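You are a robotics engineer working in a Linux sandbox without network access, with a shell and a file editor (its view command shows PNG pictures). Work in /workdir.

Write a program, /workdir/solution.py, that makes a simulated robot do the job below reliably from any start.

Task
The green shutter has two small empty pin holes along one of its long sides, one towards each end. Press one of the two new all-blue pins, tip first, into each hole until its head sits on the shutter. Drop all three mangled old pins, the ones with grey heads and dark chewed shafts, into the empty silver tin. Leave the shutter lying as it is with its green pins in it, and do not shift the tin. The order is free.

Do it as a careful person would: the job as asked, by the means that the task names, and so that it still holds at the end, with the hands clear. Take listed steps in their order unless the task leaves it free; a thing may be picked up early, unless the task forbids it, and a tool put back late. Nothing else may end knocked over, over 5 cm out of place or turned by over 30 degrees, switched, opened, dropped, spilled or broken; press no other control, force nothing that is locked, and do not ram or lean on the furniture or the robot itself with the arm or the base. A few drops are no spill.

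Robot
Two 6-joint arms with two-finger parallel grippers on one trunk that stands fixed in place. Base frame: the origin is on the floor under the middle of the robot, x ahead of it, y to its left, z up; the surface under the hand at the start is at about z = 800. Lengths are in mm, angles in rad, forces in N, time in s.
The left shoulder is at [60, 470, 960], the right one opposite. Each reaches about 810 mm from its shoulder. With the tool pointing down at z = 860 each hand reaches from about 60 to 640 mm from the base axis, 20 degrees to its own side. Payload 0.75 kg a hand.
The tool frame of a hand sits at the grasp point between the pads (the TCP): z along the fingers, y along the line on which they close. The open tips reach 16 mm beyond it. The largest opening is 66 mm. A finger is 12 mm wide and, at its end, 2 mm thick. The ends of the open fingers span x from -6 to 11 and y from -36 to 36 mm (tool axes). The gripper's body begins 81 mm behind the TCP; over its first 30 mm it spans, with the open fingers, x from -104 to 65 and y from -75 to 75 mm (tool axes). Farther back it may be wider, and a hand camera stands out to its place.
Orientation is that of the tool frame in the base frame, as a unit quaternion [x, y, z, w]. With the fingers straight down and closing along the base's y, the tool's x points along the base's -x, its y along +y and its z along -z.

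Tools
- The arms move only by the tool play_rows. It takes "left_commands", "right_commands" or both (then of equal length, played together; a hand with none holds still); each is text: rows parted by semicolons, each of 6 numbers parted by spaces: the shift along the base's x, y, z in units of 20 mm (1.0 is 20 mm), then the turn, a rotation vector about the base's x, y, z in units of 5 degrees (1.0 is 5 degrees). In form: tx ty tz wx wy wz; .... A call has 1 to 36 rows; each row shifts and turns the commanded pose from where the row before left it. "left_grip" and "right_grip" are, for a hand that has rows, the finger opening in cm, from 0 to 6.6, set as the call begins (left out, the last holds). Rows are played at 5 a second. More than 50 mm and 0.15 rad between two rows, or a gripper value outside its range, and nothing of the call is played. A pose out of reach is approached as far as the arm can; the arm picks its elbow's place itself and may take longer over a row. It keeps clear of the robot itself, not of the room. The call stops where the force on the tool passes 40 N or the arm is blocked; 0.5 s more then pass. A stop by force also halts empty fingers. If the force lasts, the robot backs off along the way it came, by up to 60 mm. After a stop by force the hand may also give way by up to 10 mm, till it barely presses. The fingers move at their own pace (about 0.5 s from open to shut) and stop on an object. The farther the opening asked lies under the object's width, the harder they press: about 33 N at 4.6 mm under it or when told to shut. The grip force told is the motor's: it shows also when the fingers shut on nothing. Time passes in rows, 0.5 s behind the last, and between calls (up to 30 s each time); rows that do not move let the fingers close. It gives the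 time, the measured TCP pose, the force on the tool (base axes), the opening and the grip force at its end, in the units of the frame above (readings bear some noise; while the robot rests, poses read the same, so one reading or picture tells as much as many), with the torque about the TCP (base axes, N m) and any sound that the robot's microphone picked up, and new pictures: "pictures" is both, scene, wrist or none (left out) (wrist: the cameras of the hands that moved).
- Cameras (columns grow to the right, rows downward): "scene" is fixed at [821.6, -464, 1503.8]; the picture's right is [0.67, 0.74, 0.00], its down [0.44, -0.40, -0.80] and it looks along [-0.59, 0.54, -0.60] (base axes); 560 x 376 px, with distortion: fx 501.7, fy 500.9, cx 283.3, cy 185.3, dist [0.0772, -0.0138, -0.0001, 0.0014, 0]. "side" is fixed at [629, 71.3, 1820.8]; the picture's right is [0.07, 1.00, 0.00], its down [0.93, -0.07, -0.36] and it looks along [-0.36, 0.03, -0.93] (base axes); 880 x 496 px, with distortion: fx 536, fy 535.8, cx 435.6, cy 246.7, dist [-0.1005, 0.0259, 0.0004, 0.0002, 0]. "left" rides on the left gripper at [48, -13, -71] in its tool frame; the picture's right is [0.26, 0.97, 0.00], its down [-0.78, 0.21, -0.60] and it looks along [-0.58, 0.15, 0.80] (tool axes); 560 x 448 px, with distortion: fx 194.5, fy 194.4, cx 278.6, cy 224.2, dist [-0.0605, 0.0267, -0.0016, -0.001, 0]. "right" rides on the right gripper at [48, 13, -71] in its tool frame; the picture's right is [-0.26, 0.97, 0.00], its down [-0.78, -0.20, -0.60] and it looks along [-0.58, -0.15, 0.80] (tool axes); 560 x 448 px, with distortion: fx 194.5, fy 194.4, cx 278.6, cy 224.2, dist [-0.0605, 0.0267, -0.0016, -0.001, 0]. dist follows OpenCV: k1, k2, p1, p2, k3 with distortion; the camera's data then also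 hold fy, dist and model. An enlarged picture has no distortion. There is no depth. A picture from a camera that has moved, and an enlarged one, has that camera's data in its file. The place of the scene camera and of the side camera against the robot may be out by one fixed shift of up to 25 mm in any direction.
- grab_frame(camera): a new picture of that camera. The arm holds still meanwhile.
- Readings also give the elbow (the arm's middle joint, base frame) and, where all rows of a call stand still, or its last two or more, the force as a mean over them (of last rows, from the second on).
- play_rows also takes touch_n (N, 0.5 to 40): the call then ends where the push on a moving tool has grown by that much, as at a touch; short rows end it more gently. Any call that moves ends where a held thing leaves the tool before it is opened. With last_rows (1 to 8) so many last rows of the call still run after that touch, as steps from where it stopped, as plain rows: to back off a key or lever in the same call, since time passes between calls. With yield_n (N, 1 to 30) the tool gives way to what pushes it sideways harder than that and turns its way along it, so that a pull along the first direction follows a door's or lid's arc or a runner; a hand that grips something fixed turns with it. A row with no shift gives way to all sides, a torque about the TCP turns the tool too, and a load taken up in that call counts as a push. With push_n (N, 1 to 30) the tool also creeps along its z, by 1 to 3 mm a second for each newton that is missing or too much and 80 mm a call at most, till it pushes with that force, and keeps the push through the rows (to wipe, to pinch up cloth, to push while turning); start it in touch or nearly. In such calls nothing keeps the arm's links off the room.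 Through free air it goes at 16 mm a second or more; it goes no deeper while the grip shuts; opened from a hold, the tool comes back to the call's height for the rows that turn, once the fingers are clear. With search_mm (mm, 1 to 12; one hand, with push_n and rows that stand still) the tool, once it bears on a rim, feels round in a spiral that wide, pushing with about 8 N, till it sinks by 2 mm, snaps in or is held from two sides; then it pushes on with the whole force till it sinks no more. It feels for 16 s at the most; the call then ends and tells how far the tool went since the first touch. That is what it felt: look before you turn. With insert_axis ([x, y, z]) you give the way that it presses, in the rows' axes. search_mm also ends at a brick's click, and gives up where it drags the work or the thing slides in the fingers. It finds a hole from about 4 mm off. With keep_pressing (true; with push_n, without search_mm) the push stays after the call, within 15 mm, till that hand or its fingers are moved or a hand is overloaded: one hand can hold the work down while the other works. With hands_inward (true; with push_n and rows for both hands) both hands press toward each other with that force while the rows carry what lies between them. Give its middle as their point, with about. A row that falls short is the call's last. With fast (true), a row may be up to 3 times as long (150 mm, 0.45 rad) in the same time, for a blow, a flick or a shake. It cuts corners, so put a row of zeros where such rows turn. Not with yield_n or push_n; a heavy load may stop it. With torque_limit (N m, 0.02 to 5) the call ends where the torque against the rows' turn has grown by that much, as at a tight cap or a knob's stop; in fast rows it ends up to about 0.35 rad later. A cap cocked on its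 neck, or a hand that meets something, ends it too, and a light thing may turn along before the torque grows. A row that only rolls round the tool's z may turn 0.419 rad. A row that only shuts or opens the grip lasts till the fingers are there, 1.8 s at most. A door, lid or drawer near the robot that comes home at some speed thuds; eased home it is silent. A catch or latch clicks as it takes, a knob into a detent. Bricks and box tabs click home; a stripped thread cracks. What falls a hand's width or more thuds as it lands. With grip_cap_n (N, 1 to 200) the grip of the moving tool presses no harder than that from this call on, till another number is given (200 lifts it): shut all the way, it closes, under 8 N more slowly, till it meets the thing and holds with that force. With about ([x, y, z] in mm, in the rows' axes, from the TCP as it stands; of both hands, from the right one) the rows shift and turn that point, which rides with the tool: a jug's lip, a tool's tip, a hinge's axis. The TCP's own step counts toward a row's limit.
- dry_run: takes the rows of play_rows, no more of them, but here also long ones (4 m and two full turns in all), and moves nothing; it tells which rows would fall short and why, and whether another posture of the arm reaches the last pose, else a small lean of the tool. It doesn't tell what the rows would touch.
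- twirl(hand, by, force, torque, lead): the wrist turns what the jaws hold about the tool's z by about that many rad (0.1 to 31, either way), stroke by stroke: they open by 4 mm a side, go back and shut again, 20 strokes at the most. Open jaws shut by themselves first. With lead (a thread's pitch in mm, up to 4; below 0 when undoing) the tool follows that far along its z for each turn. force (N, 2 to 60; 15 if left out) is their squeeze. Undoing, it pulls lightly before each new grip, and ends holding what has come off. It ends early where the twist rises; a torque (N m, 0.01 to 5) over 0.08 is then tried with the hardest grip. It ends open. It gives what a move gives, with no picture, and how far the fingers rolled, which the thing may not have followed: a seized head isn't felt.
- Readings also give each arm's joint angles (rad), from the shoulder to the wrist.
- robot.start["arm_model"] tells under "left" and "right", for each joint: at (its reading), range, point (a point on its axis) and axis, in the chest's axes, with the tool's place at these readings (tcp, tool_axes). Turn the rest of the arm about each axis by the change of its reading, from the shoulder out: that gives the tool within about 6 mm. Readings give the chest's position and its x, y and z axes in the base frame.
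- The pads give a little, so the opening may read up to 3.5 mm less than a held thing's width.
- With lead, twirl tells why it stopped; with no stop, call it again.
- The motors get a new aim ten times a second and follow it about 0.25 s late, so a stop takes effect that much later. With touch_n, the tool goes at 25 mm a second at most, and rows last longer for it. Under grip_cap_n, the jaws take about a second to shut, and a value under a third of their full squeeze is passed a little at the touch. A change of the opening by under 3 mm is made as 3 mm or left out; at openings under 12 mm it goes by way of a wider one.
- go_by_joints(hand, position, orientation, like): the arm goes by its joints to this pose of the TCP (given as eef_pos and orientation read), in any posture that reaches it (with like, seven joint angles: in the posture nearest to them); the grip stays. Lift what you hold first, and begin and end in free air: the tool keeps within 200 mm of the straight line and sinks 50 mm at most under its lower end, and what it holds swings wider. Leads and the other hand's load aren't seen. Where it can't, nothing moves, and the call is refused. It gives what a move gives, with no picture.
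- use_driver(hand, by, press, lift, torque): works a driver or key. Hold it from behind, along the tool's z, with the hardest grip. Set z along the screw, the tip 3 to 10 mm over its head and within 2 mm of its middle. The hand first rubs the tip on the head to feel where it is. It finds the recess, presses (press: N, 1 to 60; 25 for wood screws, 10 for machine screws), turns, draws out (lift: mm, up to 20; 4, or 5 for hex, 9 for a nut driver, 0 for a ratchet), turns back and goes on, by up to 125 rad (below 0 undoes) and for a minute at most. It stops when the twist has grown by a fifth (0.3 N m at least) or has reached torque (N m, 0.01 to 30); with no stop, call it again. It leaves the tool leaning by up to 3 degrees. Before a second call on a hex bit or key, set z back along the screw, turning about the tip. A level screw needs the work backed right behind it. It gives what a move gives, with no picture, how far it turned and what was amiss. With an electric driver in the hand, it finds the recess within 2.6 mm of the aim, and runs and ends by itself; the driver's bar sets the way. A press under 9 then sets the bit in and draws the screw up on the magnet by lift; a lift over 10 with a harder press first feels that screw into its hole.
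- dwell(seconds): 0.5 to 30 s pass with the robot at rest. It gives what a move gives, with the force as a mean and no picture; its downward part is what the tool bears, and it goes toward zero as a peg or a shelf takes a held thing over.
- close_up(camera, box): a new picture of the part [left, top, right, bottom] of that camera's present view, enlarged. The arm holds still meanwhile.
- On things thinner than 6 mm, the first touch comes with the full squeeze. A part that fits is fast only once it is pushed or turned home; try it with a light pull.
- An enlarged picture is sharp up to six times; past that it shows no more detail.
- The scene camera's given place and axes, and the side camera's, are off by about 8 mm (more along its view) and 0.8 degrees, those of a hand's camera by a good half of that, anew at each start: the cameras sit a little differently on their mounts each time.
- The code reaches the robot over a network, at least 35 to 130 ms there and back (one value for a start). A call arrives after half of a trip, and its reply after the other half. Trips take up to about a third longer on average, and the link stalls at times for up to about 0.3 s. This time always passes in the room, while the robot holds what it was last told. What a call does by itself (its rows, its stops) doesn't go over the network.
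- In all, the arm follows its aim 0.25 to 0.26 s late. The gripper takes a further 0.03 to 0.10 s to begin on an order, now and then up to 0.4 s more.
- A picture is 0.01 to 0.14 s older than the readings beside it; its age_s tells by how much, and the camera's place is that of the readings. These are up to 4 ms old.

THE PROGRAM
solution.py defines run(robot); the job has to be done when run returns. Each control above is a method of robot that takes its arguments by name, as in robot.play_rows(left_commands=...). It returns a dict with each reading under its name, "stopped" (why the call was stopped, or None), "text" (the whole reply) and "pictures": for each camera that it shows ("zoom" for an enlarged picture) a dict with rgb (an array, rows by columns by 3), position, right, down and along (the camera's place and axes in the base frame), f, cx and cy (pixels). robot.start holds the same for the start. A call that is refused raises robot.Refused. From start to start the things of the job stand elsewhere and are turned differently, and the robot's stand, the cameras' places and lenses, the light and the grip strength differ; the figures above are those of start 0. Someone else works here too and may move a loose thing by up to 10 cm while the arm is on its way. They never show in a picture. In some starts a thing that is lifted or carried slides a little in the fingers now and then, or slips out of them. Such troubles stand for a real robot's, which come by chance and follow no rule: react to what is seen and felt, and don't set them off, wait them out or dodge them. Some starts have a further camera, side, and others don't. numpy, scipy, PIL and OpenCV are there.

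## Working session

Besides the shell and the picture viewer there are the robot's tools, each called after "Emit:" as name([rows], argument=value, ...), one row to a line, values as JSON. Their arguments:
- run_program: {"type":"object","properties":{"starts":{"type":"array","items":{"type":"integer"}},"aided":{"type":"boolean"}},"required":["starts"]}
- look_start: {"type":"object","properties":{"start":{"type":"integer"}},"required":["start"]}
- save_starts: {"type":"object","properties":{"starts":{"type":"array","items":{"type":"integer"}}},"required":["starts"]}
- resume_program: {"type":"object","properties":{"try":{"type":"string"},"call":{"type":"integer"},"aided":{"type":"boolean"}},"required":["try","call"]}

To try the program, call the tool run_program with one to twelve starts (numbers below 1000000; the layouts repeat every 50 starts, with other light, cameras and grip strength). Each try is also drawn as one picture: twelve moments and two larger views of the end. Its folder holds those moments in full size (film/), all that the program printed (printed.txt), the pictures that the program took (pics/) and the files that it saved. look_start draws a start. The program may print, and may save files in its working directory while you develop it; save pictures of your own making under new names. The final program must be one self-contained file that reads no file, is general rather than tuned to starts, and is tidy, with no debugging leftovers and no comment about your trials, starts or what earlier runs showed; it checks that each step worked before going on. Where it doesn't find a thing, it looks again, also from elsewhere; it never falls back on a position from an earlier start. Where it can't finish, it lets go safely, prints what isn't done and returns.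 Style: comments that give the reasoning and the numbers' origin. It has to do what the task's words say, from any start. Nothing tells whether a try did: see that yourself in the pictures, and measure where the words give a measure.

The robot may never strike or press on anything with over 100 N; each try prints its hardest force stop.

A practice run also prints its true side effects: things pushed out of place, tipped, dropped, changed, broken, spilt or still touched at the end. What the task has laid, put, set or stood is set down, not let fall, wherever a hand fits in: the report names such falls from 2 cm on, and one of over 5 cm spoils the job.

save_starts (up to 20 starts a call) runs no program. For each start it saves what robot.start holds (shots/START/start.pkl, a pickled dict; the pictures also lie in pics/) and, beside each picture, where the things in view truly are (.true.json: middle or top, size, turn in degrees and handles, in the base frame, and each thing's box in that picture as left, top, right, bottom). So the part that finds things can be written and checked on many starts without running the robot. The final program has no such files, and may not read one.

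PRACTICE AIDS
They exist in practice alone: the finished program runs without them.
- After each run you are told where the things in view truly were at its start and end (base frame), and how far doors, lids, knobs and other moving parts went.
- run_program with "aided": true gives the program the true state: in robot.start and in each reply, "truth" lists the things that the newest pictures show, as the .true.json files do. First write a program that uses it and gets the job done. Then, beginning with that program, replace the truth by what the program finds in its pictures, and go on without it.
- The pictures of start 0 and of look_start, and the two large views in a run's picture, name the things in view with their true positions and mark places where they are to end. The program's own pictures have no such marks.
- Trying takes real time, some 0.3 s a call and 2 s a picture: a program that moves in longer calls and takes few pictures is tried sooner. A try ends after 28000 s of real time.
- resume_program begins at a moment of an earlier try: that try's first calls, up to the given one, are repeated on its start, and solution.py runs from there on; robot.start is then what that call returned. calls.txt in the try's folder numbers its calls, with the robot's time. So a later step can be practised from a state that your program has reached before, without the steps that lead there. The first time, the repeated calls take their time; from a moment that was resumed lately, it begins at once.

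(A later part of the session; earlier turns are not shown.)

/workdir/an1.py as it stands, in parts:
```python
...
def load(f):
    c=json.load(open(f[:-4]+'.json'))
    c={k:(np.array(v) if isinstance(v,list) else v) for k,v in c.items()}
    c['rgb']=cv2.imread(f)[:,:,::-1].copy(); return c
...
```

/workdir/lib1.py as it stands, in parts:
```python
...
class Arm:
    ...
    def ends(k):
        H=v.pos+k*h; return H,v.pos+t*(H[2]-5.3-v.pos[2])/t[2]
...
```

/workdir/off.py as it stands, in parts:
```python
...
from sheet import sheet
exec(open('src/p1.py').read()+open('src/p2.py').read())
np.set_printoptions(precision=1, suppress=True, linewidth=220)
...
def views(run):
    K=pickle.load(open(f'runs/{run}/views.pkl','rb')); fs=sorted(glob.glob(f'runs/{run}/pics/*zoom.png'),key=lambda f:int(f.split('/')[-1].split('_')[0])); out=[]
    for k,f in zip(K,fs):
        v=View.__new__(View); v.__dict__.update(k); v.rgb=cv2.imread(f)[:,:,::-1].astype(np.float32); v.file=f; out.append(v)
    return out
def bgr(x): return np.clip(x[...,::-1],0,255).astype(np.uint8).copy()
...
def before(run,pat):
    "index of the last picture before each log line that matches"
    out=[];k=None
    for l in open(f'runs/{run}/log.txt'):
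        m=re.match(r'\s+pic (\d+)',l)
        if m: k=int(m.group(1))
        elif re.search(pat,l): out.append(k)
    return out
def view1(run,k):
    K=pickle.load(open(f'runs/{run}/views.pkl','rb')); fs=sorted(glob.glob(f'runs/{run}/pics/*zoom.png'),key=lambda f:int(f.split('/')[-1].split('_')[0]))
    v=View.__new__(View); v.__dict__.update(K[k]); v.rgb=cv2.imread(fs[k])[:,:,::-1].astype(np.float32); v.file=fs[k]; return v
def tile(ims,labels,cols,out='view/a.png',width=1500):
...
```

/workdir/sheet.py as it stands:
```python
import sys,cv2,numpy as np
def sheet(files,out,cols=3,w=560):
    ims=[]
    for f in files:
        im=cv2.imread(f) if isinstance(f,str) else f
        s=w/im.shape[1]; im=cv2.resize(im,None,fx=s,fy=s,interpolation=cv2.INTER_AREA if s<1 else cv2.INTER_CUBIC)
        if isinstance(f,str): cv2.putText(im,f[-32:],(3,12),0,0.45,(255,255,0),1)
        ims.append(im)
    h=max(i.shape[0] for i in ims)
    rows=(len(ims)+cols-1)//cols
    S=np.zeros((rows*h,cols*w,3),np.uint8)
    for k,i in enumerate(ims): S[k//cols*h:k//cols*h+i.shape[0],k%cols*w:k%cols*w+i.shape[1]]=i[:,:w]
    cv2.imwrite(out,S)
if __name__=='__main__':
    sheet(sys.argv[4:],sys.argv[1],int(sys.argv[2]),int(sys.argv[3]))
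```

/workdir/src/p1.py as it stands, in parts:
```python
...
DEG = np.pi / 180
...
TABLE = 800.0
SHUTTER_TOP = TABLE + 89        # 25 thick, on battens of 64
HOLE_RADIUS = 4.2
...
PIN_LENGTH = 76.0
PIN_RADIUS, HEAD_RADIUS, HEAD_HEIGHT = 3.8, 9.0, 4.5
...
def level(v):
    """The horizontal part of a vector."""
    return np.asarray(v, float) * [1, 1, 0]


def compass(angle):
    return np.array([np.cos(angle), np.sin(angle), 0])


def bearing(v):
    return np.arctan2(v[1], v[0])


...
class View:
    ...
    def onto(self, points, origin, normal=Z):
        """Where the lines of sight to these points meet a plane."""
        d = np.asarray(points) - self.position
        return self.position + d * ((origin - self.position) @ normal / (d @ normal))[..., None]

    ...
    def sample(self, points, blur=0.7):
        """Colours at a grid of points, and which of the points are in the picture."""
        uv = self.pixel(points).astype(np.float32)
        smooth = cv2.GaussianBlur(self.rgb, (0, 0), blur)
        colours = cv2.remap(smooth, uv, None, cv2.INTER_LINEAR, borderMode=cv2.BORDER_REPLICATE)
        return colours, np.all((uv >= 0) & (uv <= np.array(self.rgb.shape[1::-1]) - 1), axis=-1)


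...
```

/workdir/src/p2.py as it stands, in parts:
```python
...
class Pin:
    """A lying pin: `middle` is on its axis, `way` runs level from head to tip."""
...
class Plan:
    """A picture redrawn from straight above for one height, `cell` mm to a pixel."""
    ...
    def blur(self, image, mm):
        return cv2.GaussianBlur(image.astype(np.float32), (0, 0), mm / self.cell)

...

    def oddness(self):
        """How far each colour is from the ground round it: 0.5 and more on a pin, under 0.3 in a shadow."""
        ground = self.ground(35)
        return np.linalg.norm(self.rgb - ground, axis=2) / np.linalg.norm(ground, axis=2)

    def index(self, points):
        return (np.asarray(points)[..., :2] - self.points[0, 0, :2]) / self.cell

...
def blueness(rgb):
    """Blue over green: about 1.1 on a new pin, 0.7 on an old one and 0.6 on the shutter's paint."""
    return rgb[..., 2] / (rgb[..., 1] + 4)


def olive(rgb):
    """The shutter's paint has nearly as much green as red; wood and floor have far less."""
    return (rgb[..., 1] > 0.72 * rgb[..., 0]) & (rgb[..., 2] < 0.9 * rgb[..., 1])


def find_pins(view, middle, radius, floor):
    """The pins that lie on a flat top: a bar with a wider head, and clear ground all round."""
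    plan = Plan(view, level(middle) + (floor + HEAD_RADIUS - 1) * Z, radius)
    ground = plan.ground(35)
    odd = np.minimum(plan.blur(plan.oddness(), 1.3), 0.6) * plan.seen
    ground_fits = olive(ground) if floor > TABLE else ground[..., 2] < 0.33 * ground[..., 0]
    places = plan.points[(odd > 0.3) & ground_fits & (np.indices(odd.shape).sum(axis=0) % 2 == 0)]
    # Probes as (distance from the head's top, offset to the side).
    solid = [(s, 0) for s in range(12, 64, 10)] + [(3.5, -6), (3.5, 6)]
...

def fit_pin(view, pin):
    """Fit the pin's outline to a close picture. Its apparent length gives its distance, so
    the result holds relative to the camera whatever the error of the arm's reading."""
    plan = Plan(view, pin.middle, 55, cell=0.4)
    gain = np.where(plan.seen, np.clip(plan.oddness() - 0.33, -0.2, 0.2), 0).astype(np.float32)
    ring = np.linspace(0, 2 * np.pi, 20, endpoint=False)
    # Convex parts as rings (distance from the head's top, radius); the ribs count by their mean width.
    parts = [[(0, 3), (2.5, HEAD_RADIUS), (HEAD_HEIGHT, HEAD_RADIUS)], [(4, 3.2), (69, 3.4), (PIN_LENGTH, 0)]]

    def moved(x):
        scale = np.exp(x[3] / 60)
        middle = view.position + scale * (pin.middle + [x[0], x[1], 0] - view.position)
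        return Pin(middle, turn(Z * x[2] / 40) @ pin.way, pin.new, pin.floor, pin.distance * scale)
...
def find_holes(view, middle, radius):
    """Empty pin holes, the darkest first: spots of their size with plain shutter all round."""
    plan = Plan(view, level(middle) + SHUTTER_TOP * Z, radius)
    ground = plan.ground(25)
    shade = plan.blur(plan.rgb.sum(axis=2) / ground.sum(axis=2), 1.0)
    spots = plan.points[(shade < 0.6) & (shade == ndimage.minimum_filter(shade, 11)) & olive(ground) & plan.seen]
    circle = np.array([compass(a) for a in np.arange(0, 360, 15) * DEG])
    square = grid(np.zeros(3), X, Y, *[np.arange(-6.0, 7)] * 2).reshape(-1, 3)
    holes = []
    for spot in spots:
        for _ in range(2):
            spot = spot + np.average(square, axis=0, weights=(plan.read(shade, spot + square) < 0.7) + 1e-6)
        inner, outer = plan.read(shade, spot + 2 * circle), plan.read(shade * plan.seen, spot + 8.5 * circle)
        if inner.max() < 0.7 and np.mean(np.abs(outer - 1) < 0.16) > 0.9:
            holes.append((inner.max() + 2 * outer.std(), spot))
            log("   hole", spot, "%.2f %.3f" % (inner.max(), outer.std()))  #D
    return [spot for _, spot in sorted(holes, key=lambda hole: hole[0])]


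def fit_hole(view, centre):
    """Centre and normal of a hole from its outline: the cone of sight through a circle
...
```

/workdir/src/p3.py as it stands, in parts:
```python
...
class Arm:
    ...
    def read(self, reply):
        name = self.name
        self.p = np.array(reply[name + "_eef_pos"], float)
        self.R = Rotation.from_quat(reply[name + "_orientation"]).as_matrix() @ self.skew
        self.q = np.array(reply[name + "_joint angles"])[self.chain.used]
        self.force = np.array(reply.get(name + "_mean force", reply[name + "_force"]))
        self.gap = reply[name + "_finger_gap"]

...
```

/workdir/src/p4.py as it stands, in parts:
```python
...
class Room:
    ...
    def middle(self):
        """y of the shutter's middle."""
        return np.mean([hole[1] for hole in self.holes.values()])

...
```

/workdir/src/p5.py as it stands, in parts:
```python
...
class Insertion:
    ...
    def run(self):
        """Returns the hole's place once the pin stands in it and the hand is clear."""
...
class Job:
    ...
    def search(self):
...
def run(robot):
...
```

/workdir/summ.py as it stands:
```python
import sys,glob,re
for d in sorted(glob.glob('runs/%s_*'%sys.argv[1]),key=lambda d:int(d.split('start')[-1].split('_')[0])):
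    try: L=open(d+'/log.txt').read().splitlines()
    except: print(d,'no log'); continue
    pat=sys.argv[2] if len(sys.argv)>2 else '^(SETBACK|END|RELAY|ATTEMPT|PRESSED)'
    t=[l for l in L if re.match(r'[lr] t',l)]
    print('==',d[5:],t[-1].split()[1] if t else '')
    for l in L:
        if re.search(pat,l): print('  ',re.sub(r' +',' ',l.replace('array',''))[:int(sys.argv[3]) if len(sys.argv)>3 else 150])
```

```bash
cd /workdir && cat > t5.py <<'E'
import glob,re,numpy as np
seqs=[]
for f in glob.glob('runs/020_*/log.txt'):
    cur=[];prev=None
    for l in open(f):
        m=re.match(r'([lr]) t\S+ n(\d+) is \[(.*?)\] lag \[(.*?)\] \[(.*?)\] F \[(.*?)\]',l)
        if m:
            r=(float(m.group(3).split()[2]),float(m.group(6).split()[2]),float(m.group(4).split()[2]))
            if m.group(2)=='3' and prev is not None:
                if not cur: cur=[prev]
                cur.append(r)
            else:
                if len(cur)>4: seqs.append(np.array(cur))
                cur=[]
            prev=r
        else:
            if len(cur)>4: seqs.append(np.array(cur))
            cur=[]
print(len(seqs))
free=[];ends=[]
for s in seqs:
    z,F=s[:,0],s[:,1]
    for i in range(1,len(s)):
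        if z[i]-z[-1]>2.5: free.append((F[i], z[max(i-2,0)]-z[i] if i>=2 else 9, z[i-1]-z[i]))
    ends.append((F[-1],F[-2],F[-3] ,z[-3]-z[-1]))
free=np.array(free);ends=np.array(ends)
print('free F pct',np.percentile(free[:,0],[50,90,99,99.9,100]))
st=free[free[:,1]<1.0]; print('free stalled',len(st),np.sort(st[:,0])[-12:])
st=free[free[:,2]<0.5]; print('free stalled1',len(st),np.sort(st[:,0])[-12:])
print('end F',np.sort(ends[:,0]).round(1))
E
python3 t5.py; cat > t4.py <<'E'
from off import *
np.set_printoptions(precision=2)
def log(*a): print(*a)
import off; off.log=log
v=view1('020_start1',33)
near=np.array([428.,643,886])
for l in open('runs/020_start1/log.txt').read().split('pic 33\n')[1].splitlines()[:3]: print(l)
sp=find_holes(v,near,30); print(sp)
centre=sp[0]
angles, radii = np.arange(0, 360, 2) * DEG, np.arange(0.5, 1.6, 0.015) * HOLE_RADIUS
points = centre + np.array([compass(a) for a in angles])[:, None] * radii[:, None]
rgb, seen = view.sample(points, blur=1) if 0 else v.sample(points,blur=1)
g=rgb.mean(axis=2); print((g[:,0]/g[:,-1])[::10], blueness(rgb).max(axis=1)[::10])
ims=[bgr(view1('020_start5',k).rgb) for k in (30,31)]+[bgr(v.rgb*2)]
tile(ims,[30,31,''],3,width=1200)
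E
python3 t4.py; grep -A8 "pic 30$" runs/020_start5/log.txt | cut -c1-150
```

```text
144
free F pct [ 6.8     7.8     8.7    11.7638 12.6   ]
free stalled 32 [3.4 3.5 3.9 4.  4.1 4.5 4.5 4.5 4.7 5.  5.1 6.8]
free stalled1 73 [5.1 5.2 5.3 5.3 5.4 5.7 5.8 6.  6.7 7.2 7.7 8. ]
end F [ 2.3  3.7  3.9  3.9  4.3  4.8  4.9  4.9  5.1  5.1  5.1  5.2  5.5  5.6
  5.7  5.8  6.   6.   6.1  6.1  6.2  6.3  6.4  6.8  6.8  7.1  7.2  7.2
  7.3  7.6  7.6  7.6  8.1  8.1  8.1  8.1  8.3  8.3  8.4  8.5  8.6  9.
  9.2  9.4  9.7  9.9 10.1 11.1 11.2 11.3 11.4 11.4 11.8 12.  12.1 12.1
 12.3 12.7 13.1 13.5 13.5 13.5 13.5 13.6 13.7 13.7 14.  14.1 14.1 14.2
 14.2 14.2 14.5 14.6 14.9 15.  15.1 15.2 15.2 15.2 15.2 15.4 15.7 15.9
 15.9 15.9 15.9 16.1 16.1 16.2 16.2 16.2 16.3 16.3 16.3 16.5 16.5 16.6
 16.6 16.7 16.8 16.9 16.9 16.9 17.  17.  17.1 17.2 17.4 17.4 17.5 17.5
 17.6 17.6 18.  18.1 18.1 18.3 18.5 18.5 18.5 18.8 18.9 18.9 18.9 19.1
 19.3 19.7 20.  20.1 20.1 20.1 20.2 20.3 20.4 20.8 20.9 22.1 22.6 24.3
 25.  26.  26.3 26.3]
   gauge [-12.   -0.9   3.1] None
SETBACK hole not seen
l t319.2 n8 is [448.1 667.2 975.1] lag [ 2.3  0.3 16.9] [ 3.1 -1.8  0.2] F [ -0.5  -1.4 -10. ] gap 6.7  
[]
   pic 30
   pin [ 311.8 -262.1  808. ] 90 score 0.43 blue 1.16 ground 0.34
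   fitted [ 311.6 -265.   815.5] 92.38900955430478
r t293.2 n7 is [ 305.  -276.1  865.7] lag [ 7.   3.5 -8.7] [1.1 0.6 0.4] F [-10.5  -5.1   2.4] gap 32.4  
r t294.7 n5 is [ 310.7 -274.3  851.6] lag [  1.3   1.7 -12.6] [0.7 1.2 0.7] F [ 2.8 -0.6  7.2] gap 32.4  
r t295.7 n2 is [ 306.5 -274.1  848.3] lag [ 6.7  3.2 -9.3] [0.9 0.6 0.9] F [-13.4  -2.1   3.4] gap 32.4  
r t296.6 n2 is [ 312.5 -272.9  850.7] lag [ 6.2  3.5 -8.4] [1.3 0.5 0.6] F [-12.4  -2.8   1.4] gap 32.4  
r t297.8 n3 is [ 312.5 -272.8  849.7] lag [ 6.2  3.4 -9.4] [1.3 0.4 0.6] F [-11.3  -4.5   4.1] gap 32.4  
r t299.0 n3 is [ 312.8 -272.4  848.1] lag [ 5.9  3.  -9.8] [1.2 0.4 0.5] F [-9.1 -4.1  4.9] gap 32.4  Traceback (most recent call last):
  File "/workdir/t4.py", line 9, in <module>
    centre=sp[0]
           ~~^^^
IndexError: list index out of range
```

View /workdir/view/a.png

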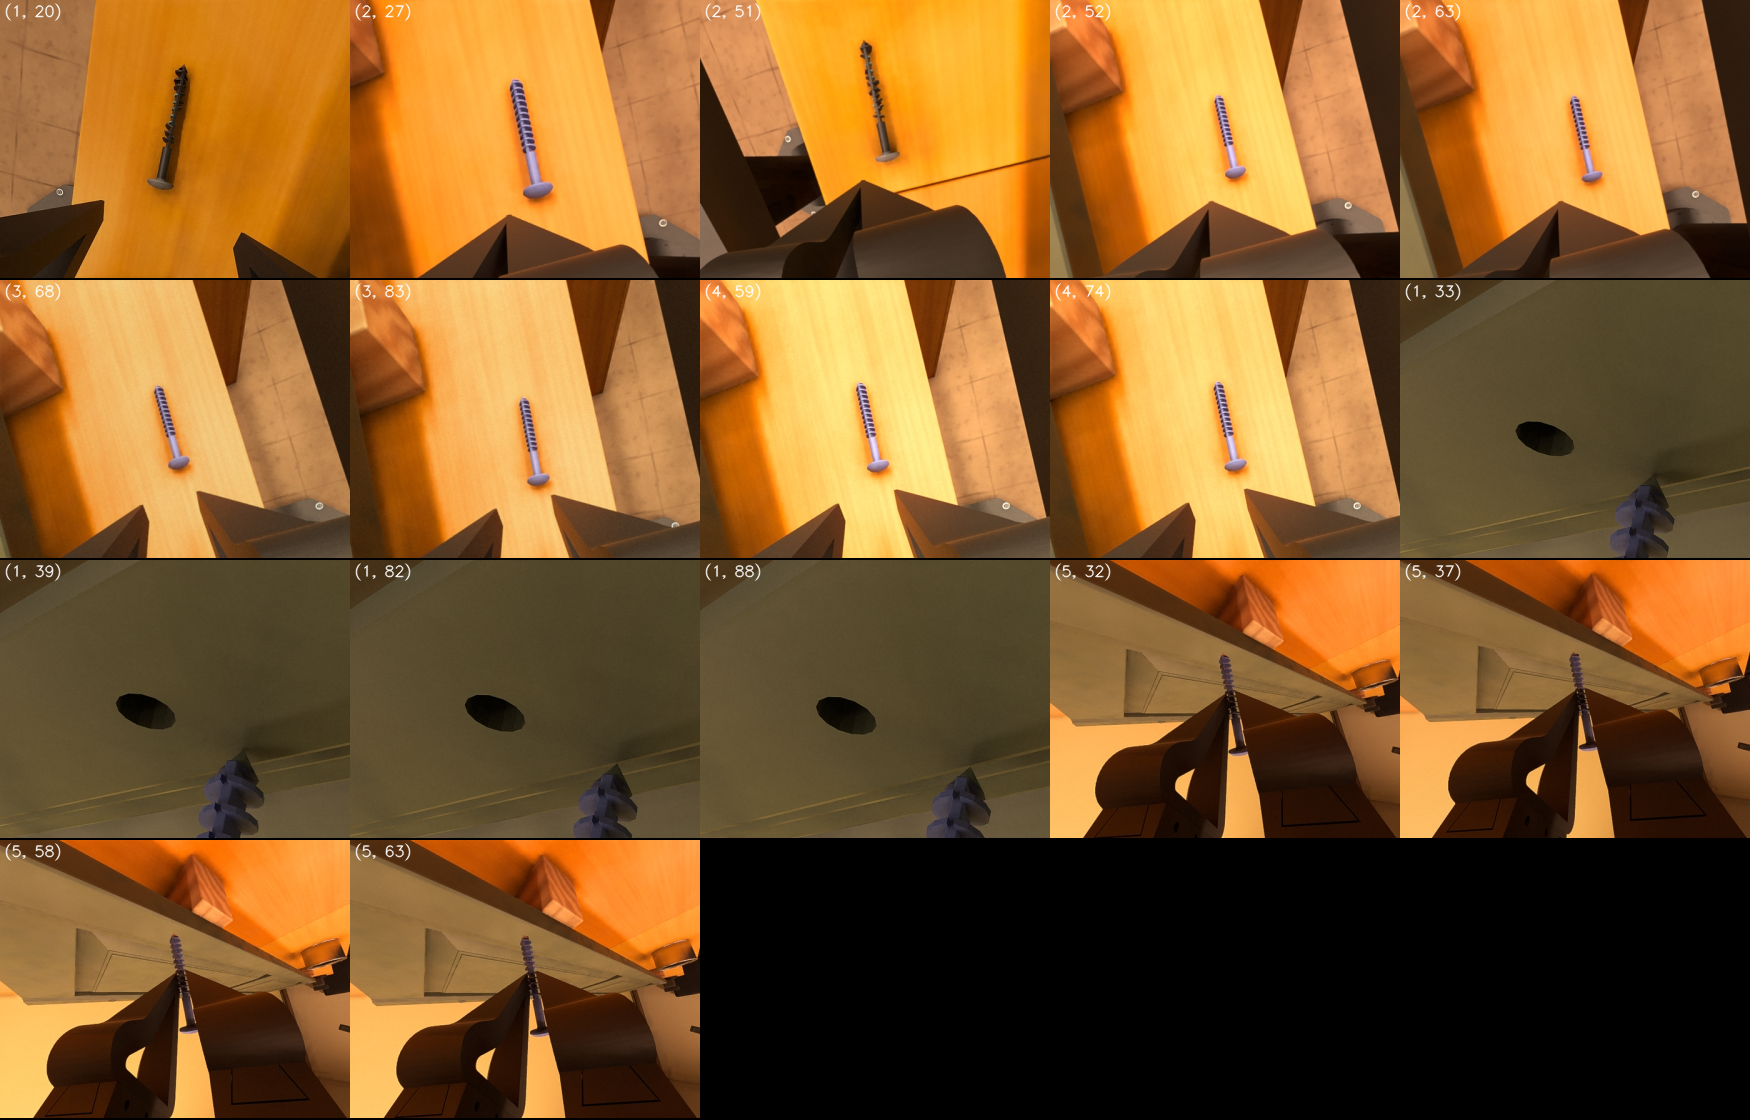

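```bash
cd /workdir && cat > t4.py <<'E'
from off import *
np.set_printoptions(precision=2)
v=view1('020_start1',33)
near=np.array([428.,643,886])
plan = Plan(v, level(near) + SHUTTER_TOP * Z, 24)
ground = plan.ground(25)
shade = plan.blur(plan.rgb.sum(axis=2) / ground.sum(axis=2), 1.0)
k=np.unravel_index(shade.argmin(),shade.shape); print(plan.points[k],shade[k],ground[k],plan.seen[k])
circle = np.array([compass(a) for a in np.arange(0, 360, 15) * DEG])
print(plan.read(shade*plan.seen,plan.points[k]+8.5*circle))
print(before('020_start5','SETBACK hole not'))
ims=[bgr(view1('020_start5',k).rgb) for k in (31,)]+[bgr(plan.rgb*2),(plan.seen*255).astype(np.uint8)]
tile(ims,[31,'',''],3,width=1200)
E
python3 t4.py; grep -B2 -A3 "pic 31$" runs/020_start5/log.txt | cut -c1-150;  grep -B32  "pic 33$" runs/020_start1/log.txt | grep -v " n3 "| cut -c1-150
```

```text
[428. 650. 889.] 0.8235081 [85. 72. 44.] False
[1.02 1.02 1.02 1.03 1.06 0.   0.   0.   0.   0.   0.   0.   0.   0.   0.   0.   0.   0.76 0.93 0.99 1.08 1.06 1.03 1.02]
[32, 37, 58, 63, 68, 73, 78, 83, 88, 93, 98]
r t328.9 n36 is [ 403.6 -431.3  972.7] lag [5.8 0.8 1.9] [-1.7 -2.5 -0.9] F [  1.1   3.1 -10. ] gap 6.6  
r t329.7 n1 is [ 403.8 -431.4  973. ] lag [5.6 0.9 1.6] [-1.8 -2.4 -0.9] F [  0.4   2.4 -10. ] gap 6.6  
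   pic 31
   pic 32
SETBACK hole not seen
r t332.0 n8 is [ 405.9 -432.1 1021.9] lag [3.5 1.6 2.7] [-1.7 -2.2 -1. ] F [  0.8   0.9 -10.8] gap 6.6  
l t293.1 n2 is [316.7 521.1 821.3] lag [-0.  -1.3 -4.3] [-0.8  0.3 -0.7] F [1.2 1.3 1.4] gap 31.3  
   grasp error [-6.   0.1  6.4]
l t294.7 n4 is [315.4 521.1 821.2] lag [ 1.3 -1.3 -4.2] [-0.8  0.3 -0.4] F [ 0.1 -0.1  0.6] gap 6.7  
l t296.8 n8 is [309.4 516.5 868.3] lag [7.3 3.3 3.7] [ 0.5 -1.2 -0.5] F [ -1.9  -2.6 -11.3] gap 6.7  
l t304.6 n36 is [405.7 672.  972.9] lag [ 2.2  2.2 -0.2] [ 1.  -0.9  0.6] F [-10.2 -14.2  -1.6] gap 6.7  
l t305.4 n1 is [405.8 672.2 973. ] lag [ 2.1  2.  -0.3] [ 1.  -0.9  0.6] F [ -8.9 -14.4  -1.7] gap 6.7  
   pic 31
   hole [466.3 636.  889. ] 0.31 0.011
   skew [-4.8  3.4  0. ]
   pic 32
   tip blue end 0.9 apex 2.7 1.1 noise 1.3 strength 21.4
   tip [33.8 -0.1 36.7]
l t307.5 n7 is [445.5 667.  965.6] lag [4.9 0.5 0. ] [ 1.3 -1.   0.5] F [-12.1 -12.3   0.3] gap 6.7  
l t308.9 n4 is [447.1 669.3 959.4] lag [ 3.3 -1.8 -3.4] [ 0.9 -0.5  0.7] F [-1.7  0.4  5.5] gap 6.7  
   pic 33
```

View /workdir/view/a.png

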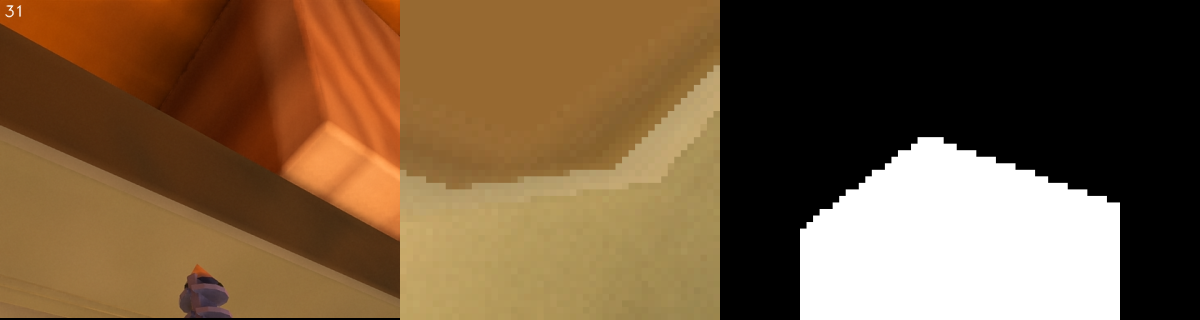

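```bash
cd /workdir && python3 summ.py 020 '^   (skew|gauged)' 100 | cut -c1-100 | awk 'NR<=75' | tr '\n' ' ' | sed 's/==/\n==/g; s/  */ /g; s/hole \[[^]]*\]//g' | cut -c1-700
```

```text
== 020_start0 t520.7 skew [ 0.4 -1. 0. ] skew [ 0.6 0.1 -0. ] skew [ 1.5 -0.5 -1.3] skew [ 1.3 -0.5 -1.2] gauged tip [32.5 0.5 37.7]  [-6.1 0.5 8.7] skew [-0.4 -0.2 1.3] skew [-0.2 -0.3 1.1] gauged tip [31.1 -0.3 35.9]  [-5.1 1. 7.7] 
== 020_start1 t2000.8 skew [-4.6 -0.6 0. ] skew [1.4 1.4 0.1] skew [-4.8 3.4 0. ] skew [-5. 3.4 0.2] skew [1.3 1.1 0.2] skew [1.4 0.8 0. ] gauged tip [32.7 -0. 37.9]  [-9.1 1.8 6.2] skew [1.2 0.9 0.3] gauged tip [33.1 0.1 37.1]  [-11.6 -0.1 7.9] skew [1.2 0.8 0.3] gauged tip [33.1 0. 36.5]  [-10.5 -0.3 7.6] skew [-5. 3.3 0.2] skew [-5. 3.4 0.3] skew [-5.1 3.4 0.4] skew [-5. 3.4 0.3] skew [-5. 3.3 0.2] skew [-4.9 3.4 0.1] skew [-5. 3.4 0.3] skew [-5.1 3.3 0.4] skew [-4.9 3.5 0.1] skew [-4.9 3.4 0.2] skew [-5. 3.4 0.3] 
== 020_start2 t647.8 skew [-1.3 0.9 0. ] skew [ 1.4 -0.5 0. ] skew [ 0.4 0.2 -2.5] skew [ 0.3 0.2 -2.3] gauged tip [33.7 0.1 32. ]  [-8. 1.6 5.8] 
== 020_start3 t543.7 skew [-4.1 -0.8 0. ] skew [ 2. -2. -0.1] skew [-3.3 3.1 -1.2] skew [-3.6 3.4 -0.7] gauged tip [31.5 -0. 39.5]  [-10.8 5. 6.7] 
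== 020_start4 t492.2 skew [ 0.1 -1. 0. ] skew [-1. -0.5 -0. ] skew [-1.6 -0.2 2.1] skew [-1.6 -0.1 2.1] gauged tip [33.5 0.3 38.1]  [-5.5 4.6 7.7] 
== 020_start5 t1750.8 skew [-0.6 0. 0. ] skew [ 2.6 -3.3 -0. ] skew [-0. -1.1 -0.9] skew [-0.1 -0.8 -0.8] gauged tip [35.3 0.2 38.4]  [-5.8 6.5 8.6] skew [ 5.1 3. -2.3] skew [ 4.9 3.3 -2.2] gauged tip [28.8 0. 36.7]  [-12.7 0.6 9.3] 
```

```bash
cd /workdir && python3 - <<'E'
def sub(path, old, new, cnt=1):
    s=open(path).read()
    assert s.count(old)>=1, (path, old)
    open(path,'w').write(s.replace(old,new,cnt))
p2='src/p2.py'
s=open(p2).read()
a=s.index('    def oddness(self):'); b=s.index('    def index(self, points):')
s=s[:a]+'''    def coolness(self):
        """How much of the ground's excess of red over blue each colour lacks: 0.6 and more on a
        pin, under 0.4 in a shadow, on wood and paint alike and whatever the exposure."""
        ground = self.ground(35)
        return 1 - (self.rgb[..., 0] - self.rgb[..., 2]) / np.maximum(ground[..., 0] - ground[..., 2], 1)

'''+s[b:]
a=s.index('def find_pins('); b=s.index('def fit_pin(')
s=s[:a]+'''def find_pins(view, middle, radius, floor, least=0.3):
    """The pins that lie on a flat top: a bar with a wider head, and clear ground all round.
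    They score about 0.5, seams and corners under 0.25."""
    plan = Plan(view, level(middle) + (floor + HEAD_RADIUS - 1) * Z, radius)
    ground = plan.ground(35)
    cool = np.clip(plan.blur(plan.coolness(), 1.1), 0, 0.7) * plan.seen
    warm = ground[..., 2] < 0.7 * ground[..., 0] - 5
    ground_fits = warm & (olive(ground) if floor > TABLE else ground[..., 2] < 0.7 * ground[..., 1])
    places = plan.points[(cool > 0.4) & ground_fits & (np.indices(cool.shape).sum(axis=0) % 2 == 0)]
    # Probes as (distance from the head's top, offset to the side).
    shaft, head = [(s, 0) for s in range(12, 68, 6)], [(3, -6), (3, 6)]
    clear = [(s, y) for s in (18, 30, 42, 54, 66) for y in (-10, 10)] + [(-11, -5), (-11, 5), (86, 0), (90, 0)]
    probes = np.array(shaft + head + clear) - [PIN_LENGTH / 2, 0]
    around = np.where(plan.seen, cool, 0.2)
    best, ways = np.zeros(len(places)), np.zeros((len(places), 3))
    for angle in np.arange(0, 360, 4) * DEG:
        way = compass(angle)
        offsets = probes @ [way, np.cross(Z, way)]
        live = np.nonzero(plan.read(cool, places[:, None] + offsets[[0, len(shaft) - 1]]).min(axis=1) > 0.3)[0]
        on = plan.read(cool, places[live, None] + offsets[:-len(clear)])
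        off = np.sort(plan.read(around, places[live, None] + offsets[-len(clear):]), axis=1)[:, -4:]
        weakest = np.minimum(on[:, :-2].min(axis=1), on[:, -2:].mean(axis=1))
        score = (weakest + on[:, -2:].min(axis=1) + on.mean(axis=1)) / 3 - off.mean(axis=1)
        better = score > best[live]
        best[live[better]], ways[live[better]] = score[better], way
    pins = []
    while len(best) and best.max() > least:
        k = best.argmax()
        blue = np.percentile(plan.read(blueness(plan.rgb), places[k] + np.arange(-36, 25)[:, None] * ways[k]), 80)
        log("   pin", places[k], round(bearing(ways[k]) / DEG), "score %.2f blue %.2f ground %.2f" % (best[k], blue, plan.read(blueness(ground), places[k:k + 1])[0]))  #D
        # Old pins are grey; gaps in the furniture and shadows on it are brown.
        if blue > 0.4:
            pins.append(Pin(places[k] - Z, ways[k], blue > 0.97, floor, np.linalg.norm(places[k] - view.position)))
        gaps = places - places[k]
        best[(np.abs(gaps @ ways[k]) < 45) & (np.abs(gaps @ np.cross(Z, ways[k])) < 10)] = 0
    return pins


'''+s[b:]
s=s.replace("np.clip(plan.oddness() - 0.33, -0.2, 0.2)","np.clip(plan.coolness() - 0.42, -0.2, 0.2)")
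s=s.replace('''    plan = Plan(view, level(middle) + SHUTTER_TOP * Z, radius)
    ground = plan.ground(25)''','''    plan = Plan(view, middle, radius)
    ground = plan.ground(25)''')
s=s.replace('''    """Empty pin holes, the darkest first: spots of their size with plain shutter all round."""''','''    """Empty pin holes level with `middle`, the darkest first: spots of their size with plain
    shutter all round."""''')
open(p2,'w').write(s)
E
cat > ev.py <<'E'
# evaluate find_pins on all survey/pick pictures of the given runs
import sys,json,multiprocessing as mp
from off import *
import off
def layout(s):
    for f in glob.glob(f'shots/{s%50}/**/*.true.json',recursive=True):
        t=json.load(open(f)); t=t if isinstance(t,list) else t.get('things',t)
        for x in t:
            if x['name']=='green shutter': return np.array(x.get('centre') or x.get('middle'))[:2]
def one(run):
    s=int(run.split('start')[1].split('_')[0]); S=layout(s)
    nom=[(S[0]-290,S[1]+y,n) for y,n in ((394,1),(-394,1),(-206,0),(-106,0),(234,0))]
    L=open(f'runs/{run}/log.txt').read()
    V=views(run); out=[]
    for k,v in enumerate(V):
        if v.focal[0]>520 or 2.5<v.gap<10 or v.R[2,2]>-0.7: continue
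        rec=[]; off.log=lambda *a: rec.append(a)
        for floor in (TABLE,SHUTTER_TOP):
            rec.clear(); find_pins(v,v.position,300,floor,0.15)
            for r in rec:
                p=r[1]; sc,bl,gr=[float(x) for x in r[3].split()[1::2]]
                q=v.onto(p,808*Z)
                d=[np.hypot(q[0]-n[0],q[1]-n[1]) for n in nom]; j=int(np.argmin(d))
                true=d[j]<45 and abs(abs(r[2])-90)<15
                out.append((run,k,floor,*p[:2].round(),r[2],sc,bl,gr,true,nom[j][2],round(np.linalg.norm(p-v.position)),round(p[0]-S[0]+187)))
    return out
if __name__=='__main__':
    runs=[d[5:] for a in sys.argv[1:] for d in glob.glob(f'runs/{a}_*')]
    R=sum(mp.Pool(8).map(one,runs),[]); pickle.dump(R,open('ev.pkl','wb'))
    np.set_printoptions(precision=2)
    for new in (0,1):
        T=[r for r in R if r[9] and r[10]==new and r[2]==TABLE]
        print('new' if new else 'old',len(T),'score',np.percentile([r[6] for r in T],[0,2,5,10,25,50,90]),'blue',np.percentile([r[7] for r in T],[0,2,10,50,90,98,100]))
    print('weak true:'); [print('  ',*r) for r in sorted([r for r in R if r[9] and r[2]==TABLE],key=lambda r:r[6])[:8]]
    F=sorted([r for r in R if not r[9] and r[7]>0.4 and ((r[12]<40) if r[2]==TABLE else r[12]>-10)],key=lambda r:-r[6]); print('false',len(F)); [print('  ',*r) for r in F[:22]]
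E
nproc; ls shots/0 | head -3; time python3 ev.py 017 020
```

```text
2
pics
start.pkl
old 132 score [0.24 0.25 0.36 0.53 0.61 0.65 0.68] blue [0.6  0.66 0.7  0.75 0.78 0.81 0.82]
new 156 score [0.16 0.3  0.49 0.58 0.65 0.69 0.7 ] blue [0.73 1.1  1.13 1.18 1.24 1.29 1.35]
weak true:
   017_start15 0 800.0 358.0 480.0 -92 0.16 1.1 0.13 True 1 323 -105
   020_start2 17 800.0 310.0 526.0 88 0.19 1.21 0.06 True 1 421 -103
   017_start5 2 800.0 314.0 537.0 84 0.2 1.22 0.08 True 1 322 -99
   017_start0 4 800.0 299.0 -136.0 96 0.24 0.68 0.2 True 0 416 -114
   017_start0 11 800.0 308.0 -150.0 -88 0.24 0.64 0.19 True 0 324 -105
   017_start21 4 800.0 293.0 -124.0 88 0.24 0.7 0.19 True 0 410 -120
   020_start0 18 800.0 305.0 -113.0 -92 0.25 0.73 0.4 True 0 417 -108
   020_start4 16 800.0 330.0 -67.0 -88 0.28 0.75 0.41 True 0 421 -83
false 90
   020_start3 43 800.0 337.0 645.0 180 0.32 0.41 0.23 False 1 371 -76
   020_start3 63 800.0 246.0 201.0 80 0.3 0.66 0.47 False 0 343 -167
   017_start15 6 889.0 461.0 -563.0 88 0.29 0.42 0.21 False 1 251 -2
   017_start5 5 800.0 294.0 278.0 80 0.28 0.58 0.44 False 0 352 -119
   020_start2 85 889.0 414.0 -527.0 100 0.28 0.66 0.29 False 1 240 1
   017_start5 5 800.0 345.0 337.0 -8 0.27 0.75 0.28 False 0 388 -68
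   020_start3 1 889.0 465.0 625.0 -92 0.26 0.59 0.62 False 1 259 52
   020_start3 16 800.0 311.0 -59.0 -88 0.26 0.74 0.47 False 0 413 -102
   020_start2 16 800.0 284.0 100.0 128 0.25 0.97 0.52 False 0 355 -129
   017_start2 8 800.0 452.0 -537.0 92 0.24 0.42 0.25 False 1 367 39
   017_start2 9 800.0 451.0 -538.0 92 0.23 0.43 0.25 False 1 367 38
   020_start2 16 800.0 335.0 77.0 4 0.23 0.85 0.45 False 0 370 -78
   017_start27 5 800.0 445.0 149.0 92 0.22 0.48 0.26 False 0 368 32
   017_start27 11 800.0 433.0 133.0 -88 0.21 0.43 0.28 False 0 450 20
   020_start4 58 800.0 305.0 234.0 -152 0.21 0.63 0.48 False 0 360 -108
   020_start3 17 800.0 438.0 212.0 92 0.21 0.52 0.26 False 0 358 25
   020_start2 46 800.0 295.0 88.0 132 0.21 0.96 0.54 False 0 364 -118
   017_start15 4 800.0 426.0 69.0 40 0.2 0.63 0.5 False 0 363 -37
   017_start18 5 800.0 297.0 132.0 0 0.2 0.91 0.63 False 0 322 -116
   017_start21 2 889.0 405.0 494.0 84 0.2 0.43 0.23 False 1 269 -8
   020_start3 63 800.0 287.0 250.0 -160 0.2 0.65 0.53 False 0 364 -126
   020_start1 17 800.0 441.0 167.0 -88 0.2 0.5 0.26 False 0 362 28
real	0m55.524s
user	1m35.446s
sys	0m12.045s
```

```bash
cd /workdir && sed -i 's/least=0.3)/least=0.38)/; s/They score about 0.5, seams and corners under 0.25./They score 0.5 to 0.7, seams and corners about 0.3 at most./' src/p2.py && cat > t6.py <<'E'
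from off import *
np.set_printoptions(precision=2)
def vec(s): return np.array([float(x) for x in s.split()])
for s in range(6):
    run='020_start%d'%s; V=views(run); L=open(f'runs/{run}/log.txt').read().splitlines()
    k=None; res=[]
    for i,l in enumerate(L):
        m=re.match(r'\s+pic (\d+)',l)
        if m: k=int(m.group(1))
        if l.startswith('   fitted'): old=vec(re.search(r'\[(.*?)\]',l).group(1))
        if 'grasp error' in l and len(res)<7:
            p=vec(re.search(r'is \[(.*?)\]',L[i-1]).group(1)); v=V[k]
            table=p[2]+min((v.R@[x,y,16])[2] for x in (-6,6) for y in (-16,16))
            pin=min(find_pins(v,old,100,TABLE,0.3),key=lambda q:np.linalg.norm(q.middle-old)); f=fit_pin(v,pin)
            res.append('%s%s %.1f/%.1f'%(v.name[0],'N' if pin.new else 'o',old[2]-table-6.5,f.middle[2]-table-6.5))
    print(s,' | '.join(res))
print('landing')
for s in range(6):
    run='020_start%d'%s; V=views(run); L=open(f'runs/{run}/log.txt').read().splitlines()
    for i,l in enumerate(L):
        m=re.match(r'\s+pic (\d+)',l)
        if m: k=int(m.group(1))
        if 'gauged tip' in l: tip,hole=[vec(x) for x in re.findall(r'\[(.*?)\]',l)[:2]]
        if l.startswith('ATTEMPT'):
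            v=V[k]; side=1 if v.name=='left' else -1
            T=v.p+v.R@tip
            ahead=compass(-side*45*DEG); sweep=-side*np.cross(Z,ahead); A=np.array([sweep,ahead,Z])
            d,sw,up,end=[vec(x) for x in re.findall(r'\[(.*?)\]',l)]
            H=T-d@A
            f=fit_hole(v,H); f=f and fit_hole(v,f[0])
            o=A@(T-f[0]) if f else None
            print(s,v.name[0],'OK ' if end[2]<-7 else '-- ','read',d,'seen',o, 'miss %.2f'%(o[1]+o[0]*0.22) if f else '','swept',sw)
E
python3 t6.py
```

```text
0 lo 5.7/1.2 | ro 1.7/0.4 | ro 2.9/0.5 | lN 5.8/5.6 | rN 2.4/3.3
1 ro 4.9/2.6 | ro 4.3/2.0 | lN 2.7/0.5 | lN 9.4/9.3 | lN 9.5/8.3 | rN -3.6/-2.7 | rN 1.5/2.7
2 lo 4.4/3.6 | ro 1.3/-0.4 | ro -9.2/-10.5 | lN 5.8/4.2 | ro 2.1/0.5
3 lo -2.0/-6.1 | ro -18.8/-22.1 | ro -0.9/-4.2 | lN -1.0/-0.6 | ro -0.5/-4.4
4 lo -2.8/-6.3 | ro -1.6/-3.7 | ro -1.1/-4.2 | lN 4.7/4.3
5 lo 0.5/-1.5 | lo 0.6/-2.3 | lo -0.1/-14.2 | rN -2.8/-2.6 | rN 3.1/3.7 | rN 3.8/4.0 | lN 8.2/7.2
landing
0 l OK  read [-4.1  1.1  1.2] seen [-3.73  0.78  0.82] miss -0.04 swept [ 0.3 -0.5 -1.7]
0 r --  read [-3.4  1.6  0.7] seen [-2.87  1.95  0.75] miss 1.32 swept [-1.8  0.8 -0. ]
0 r OK  read [-4.1  0.7  0.2] seen [-3.59  0.72  0.36] miss -0.07 swept [-1.  -0.2 -0.2]
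1 r --  read [-3.6  0.3  0. ] seen [-3.13  0.85  0.72] miss 0.17 swept [-2.4 -0.1 -0.3]
1 r --  read [-4.1  3.8  0.7] seen None  swept [-1.9  2.9  0.3]
1 r --  read [-1.4 -0.3  0. ] seen None  swept [-0.5 -0.2  0.2]
1 r --  read [-3.4  1.1 -0.2] seen [-2.78  1.84  0.41] miss 1.22 swept [-1.1  0.5 -0.7]
1 r --  read [-4.3  2.1  0.5] seen None  swept [-2.   1.9 -0. ]
1 r --  read [-1.2 -1.   0.2] seen None  swept [-0.9 -1.6  0. ]
1 r --  read [-1.8  1.2  0.1] seen [-1.05  1.93  0.92] miss 1.70 swept [-0.6  0.8  0.1]
1 r OK  read [-1.2 -0.2 -1.4] seen None  swept [ 0.6 -1.4 -4.6]
2 l --  read [-3.2  1.3  0.3] seen [-3.14  1.54  0.43] miss 0.85 swept [-1.   0.5 -0. ]
2 l --  read [-3.4  1.7  3.3] seen [-3.45  2.06  3.26] miss 1.30 swept [1.7 2.2 1.3]
2 l OK  read [-3.9  0.6  0.6] seen [-3.69  0.76  0.53] miss -0.05 swept [-0.5  0.  -0.2]
3 l --  read [-3.3  2.4  1.9] seen [-2.96  3.06  1.39] miss 2.40 swept [-2.6  1.9  1.3]
3 l --  read [-3.9  1.8  1.5] seen [-3.57  2.27  0.97] miss 1.49 swept [-2.7  0.9  1. ]
3 l OK  read [-2.5  0.6  1.3] seen [-2.34  1.48  0.56] miss 0.96 swept [-1.2 -0.4  0.8]
4 l --  read [-3.6  1.   3.6] seen [-3.26  0.96  3.15] miss 0.24 swept [2.  0.2 2.5]
4 l --  read [-2.6  2.4  0.8] seen [-2.71  2.52  0.89] miss 1.92 swept [-1.   1.1  0.5]
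4 l OK  read [-3.9 -0.5  1.1] seen [-3.71  0.49  0.05] miss -0.33 swept [ 0.9 -1.7 -2. ]
5 l --  read [-3.2  1.2  0.4] seen [-2.67  1.75  0.06] miss 1.16 swept [-1.   0.9 -0.2]
5 l --  read [-3.1  2.5 -0.3] seen [-3.01  2.81  0.32] miss 2.15 swept [-1.4  2.  -0.5]
5 l OK  read [-4. -0.  0.] seen [-3.84  0.21  0.11] miss -0.63 swept [-1.  -0.3 -0.5]
5 r --  read [-3.9  1.1  1.5] seen [-2.5   1.49  0.67] miss 0.93 swept [-3.6  0.1  1.2]
5 r --  read [-4.3  1.8  1.6] seen [-2.56  1.89  0.68] miss 1.32 swept [-3.8  1.6  1.3]
5 r OK  read [-4.  -0.6  1.1] seen [-2.77 -0.51  0.11] miss -1.12 swept [-3.1 -0.6  0.7]
```

```bash
cd /workdir && cat > t4.py <<'E'
from off import *
ks=before('020_start1','^ATTEMPT')
ims=[bgr(view1('020_start1',k).rgb[110:330,150:425]*1.8) for k in ks]
tile(ims,ks,4,width=1400)
E
python3 t4.py && echo done
```

```text
done
```

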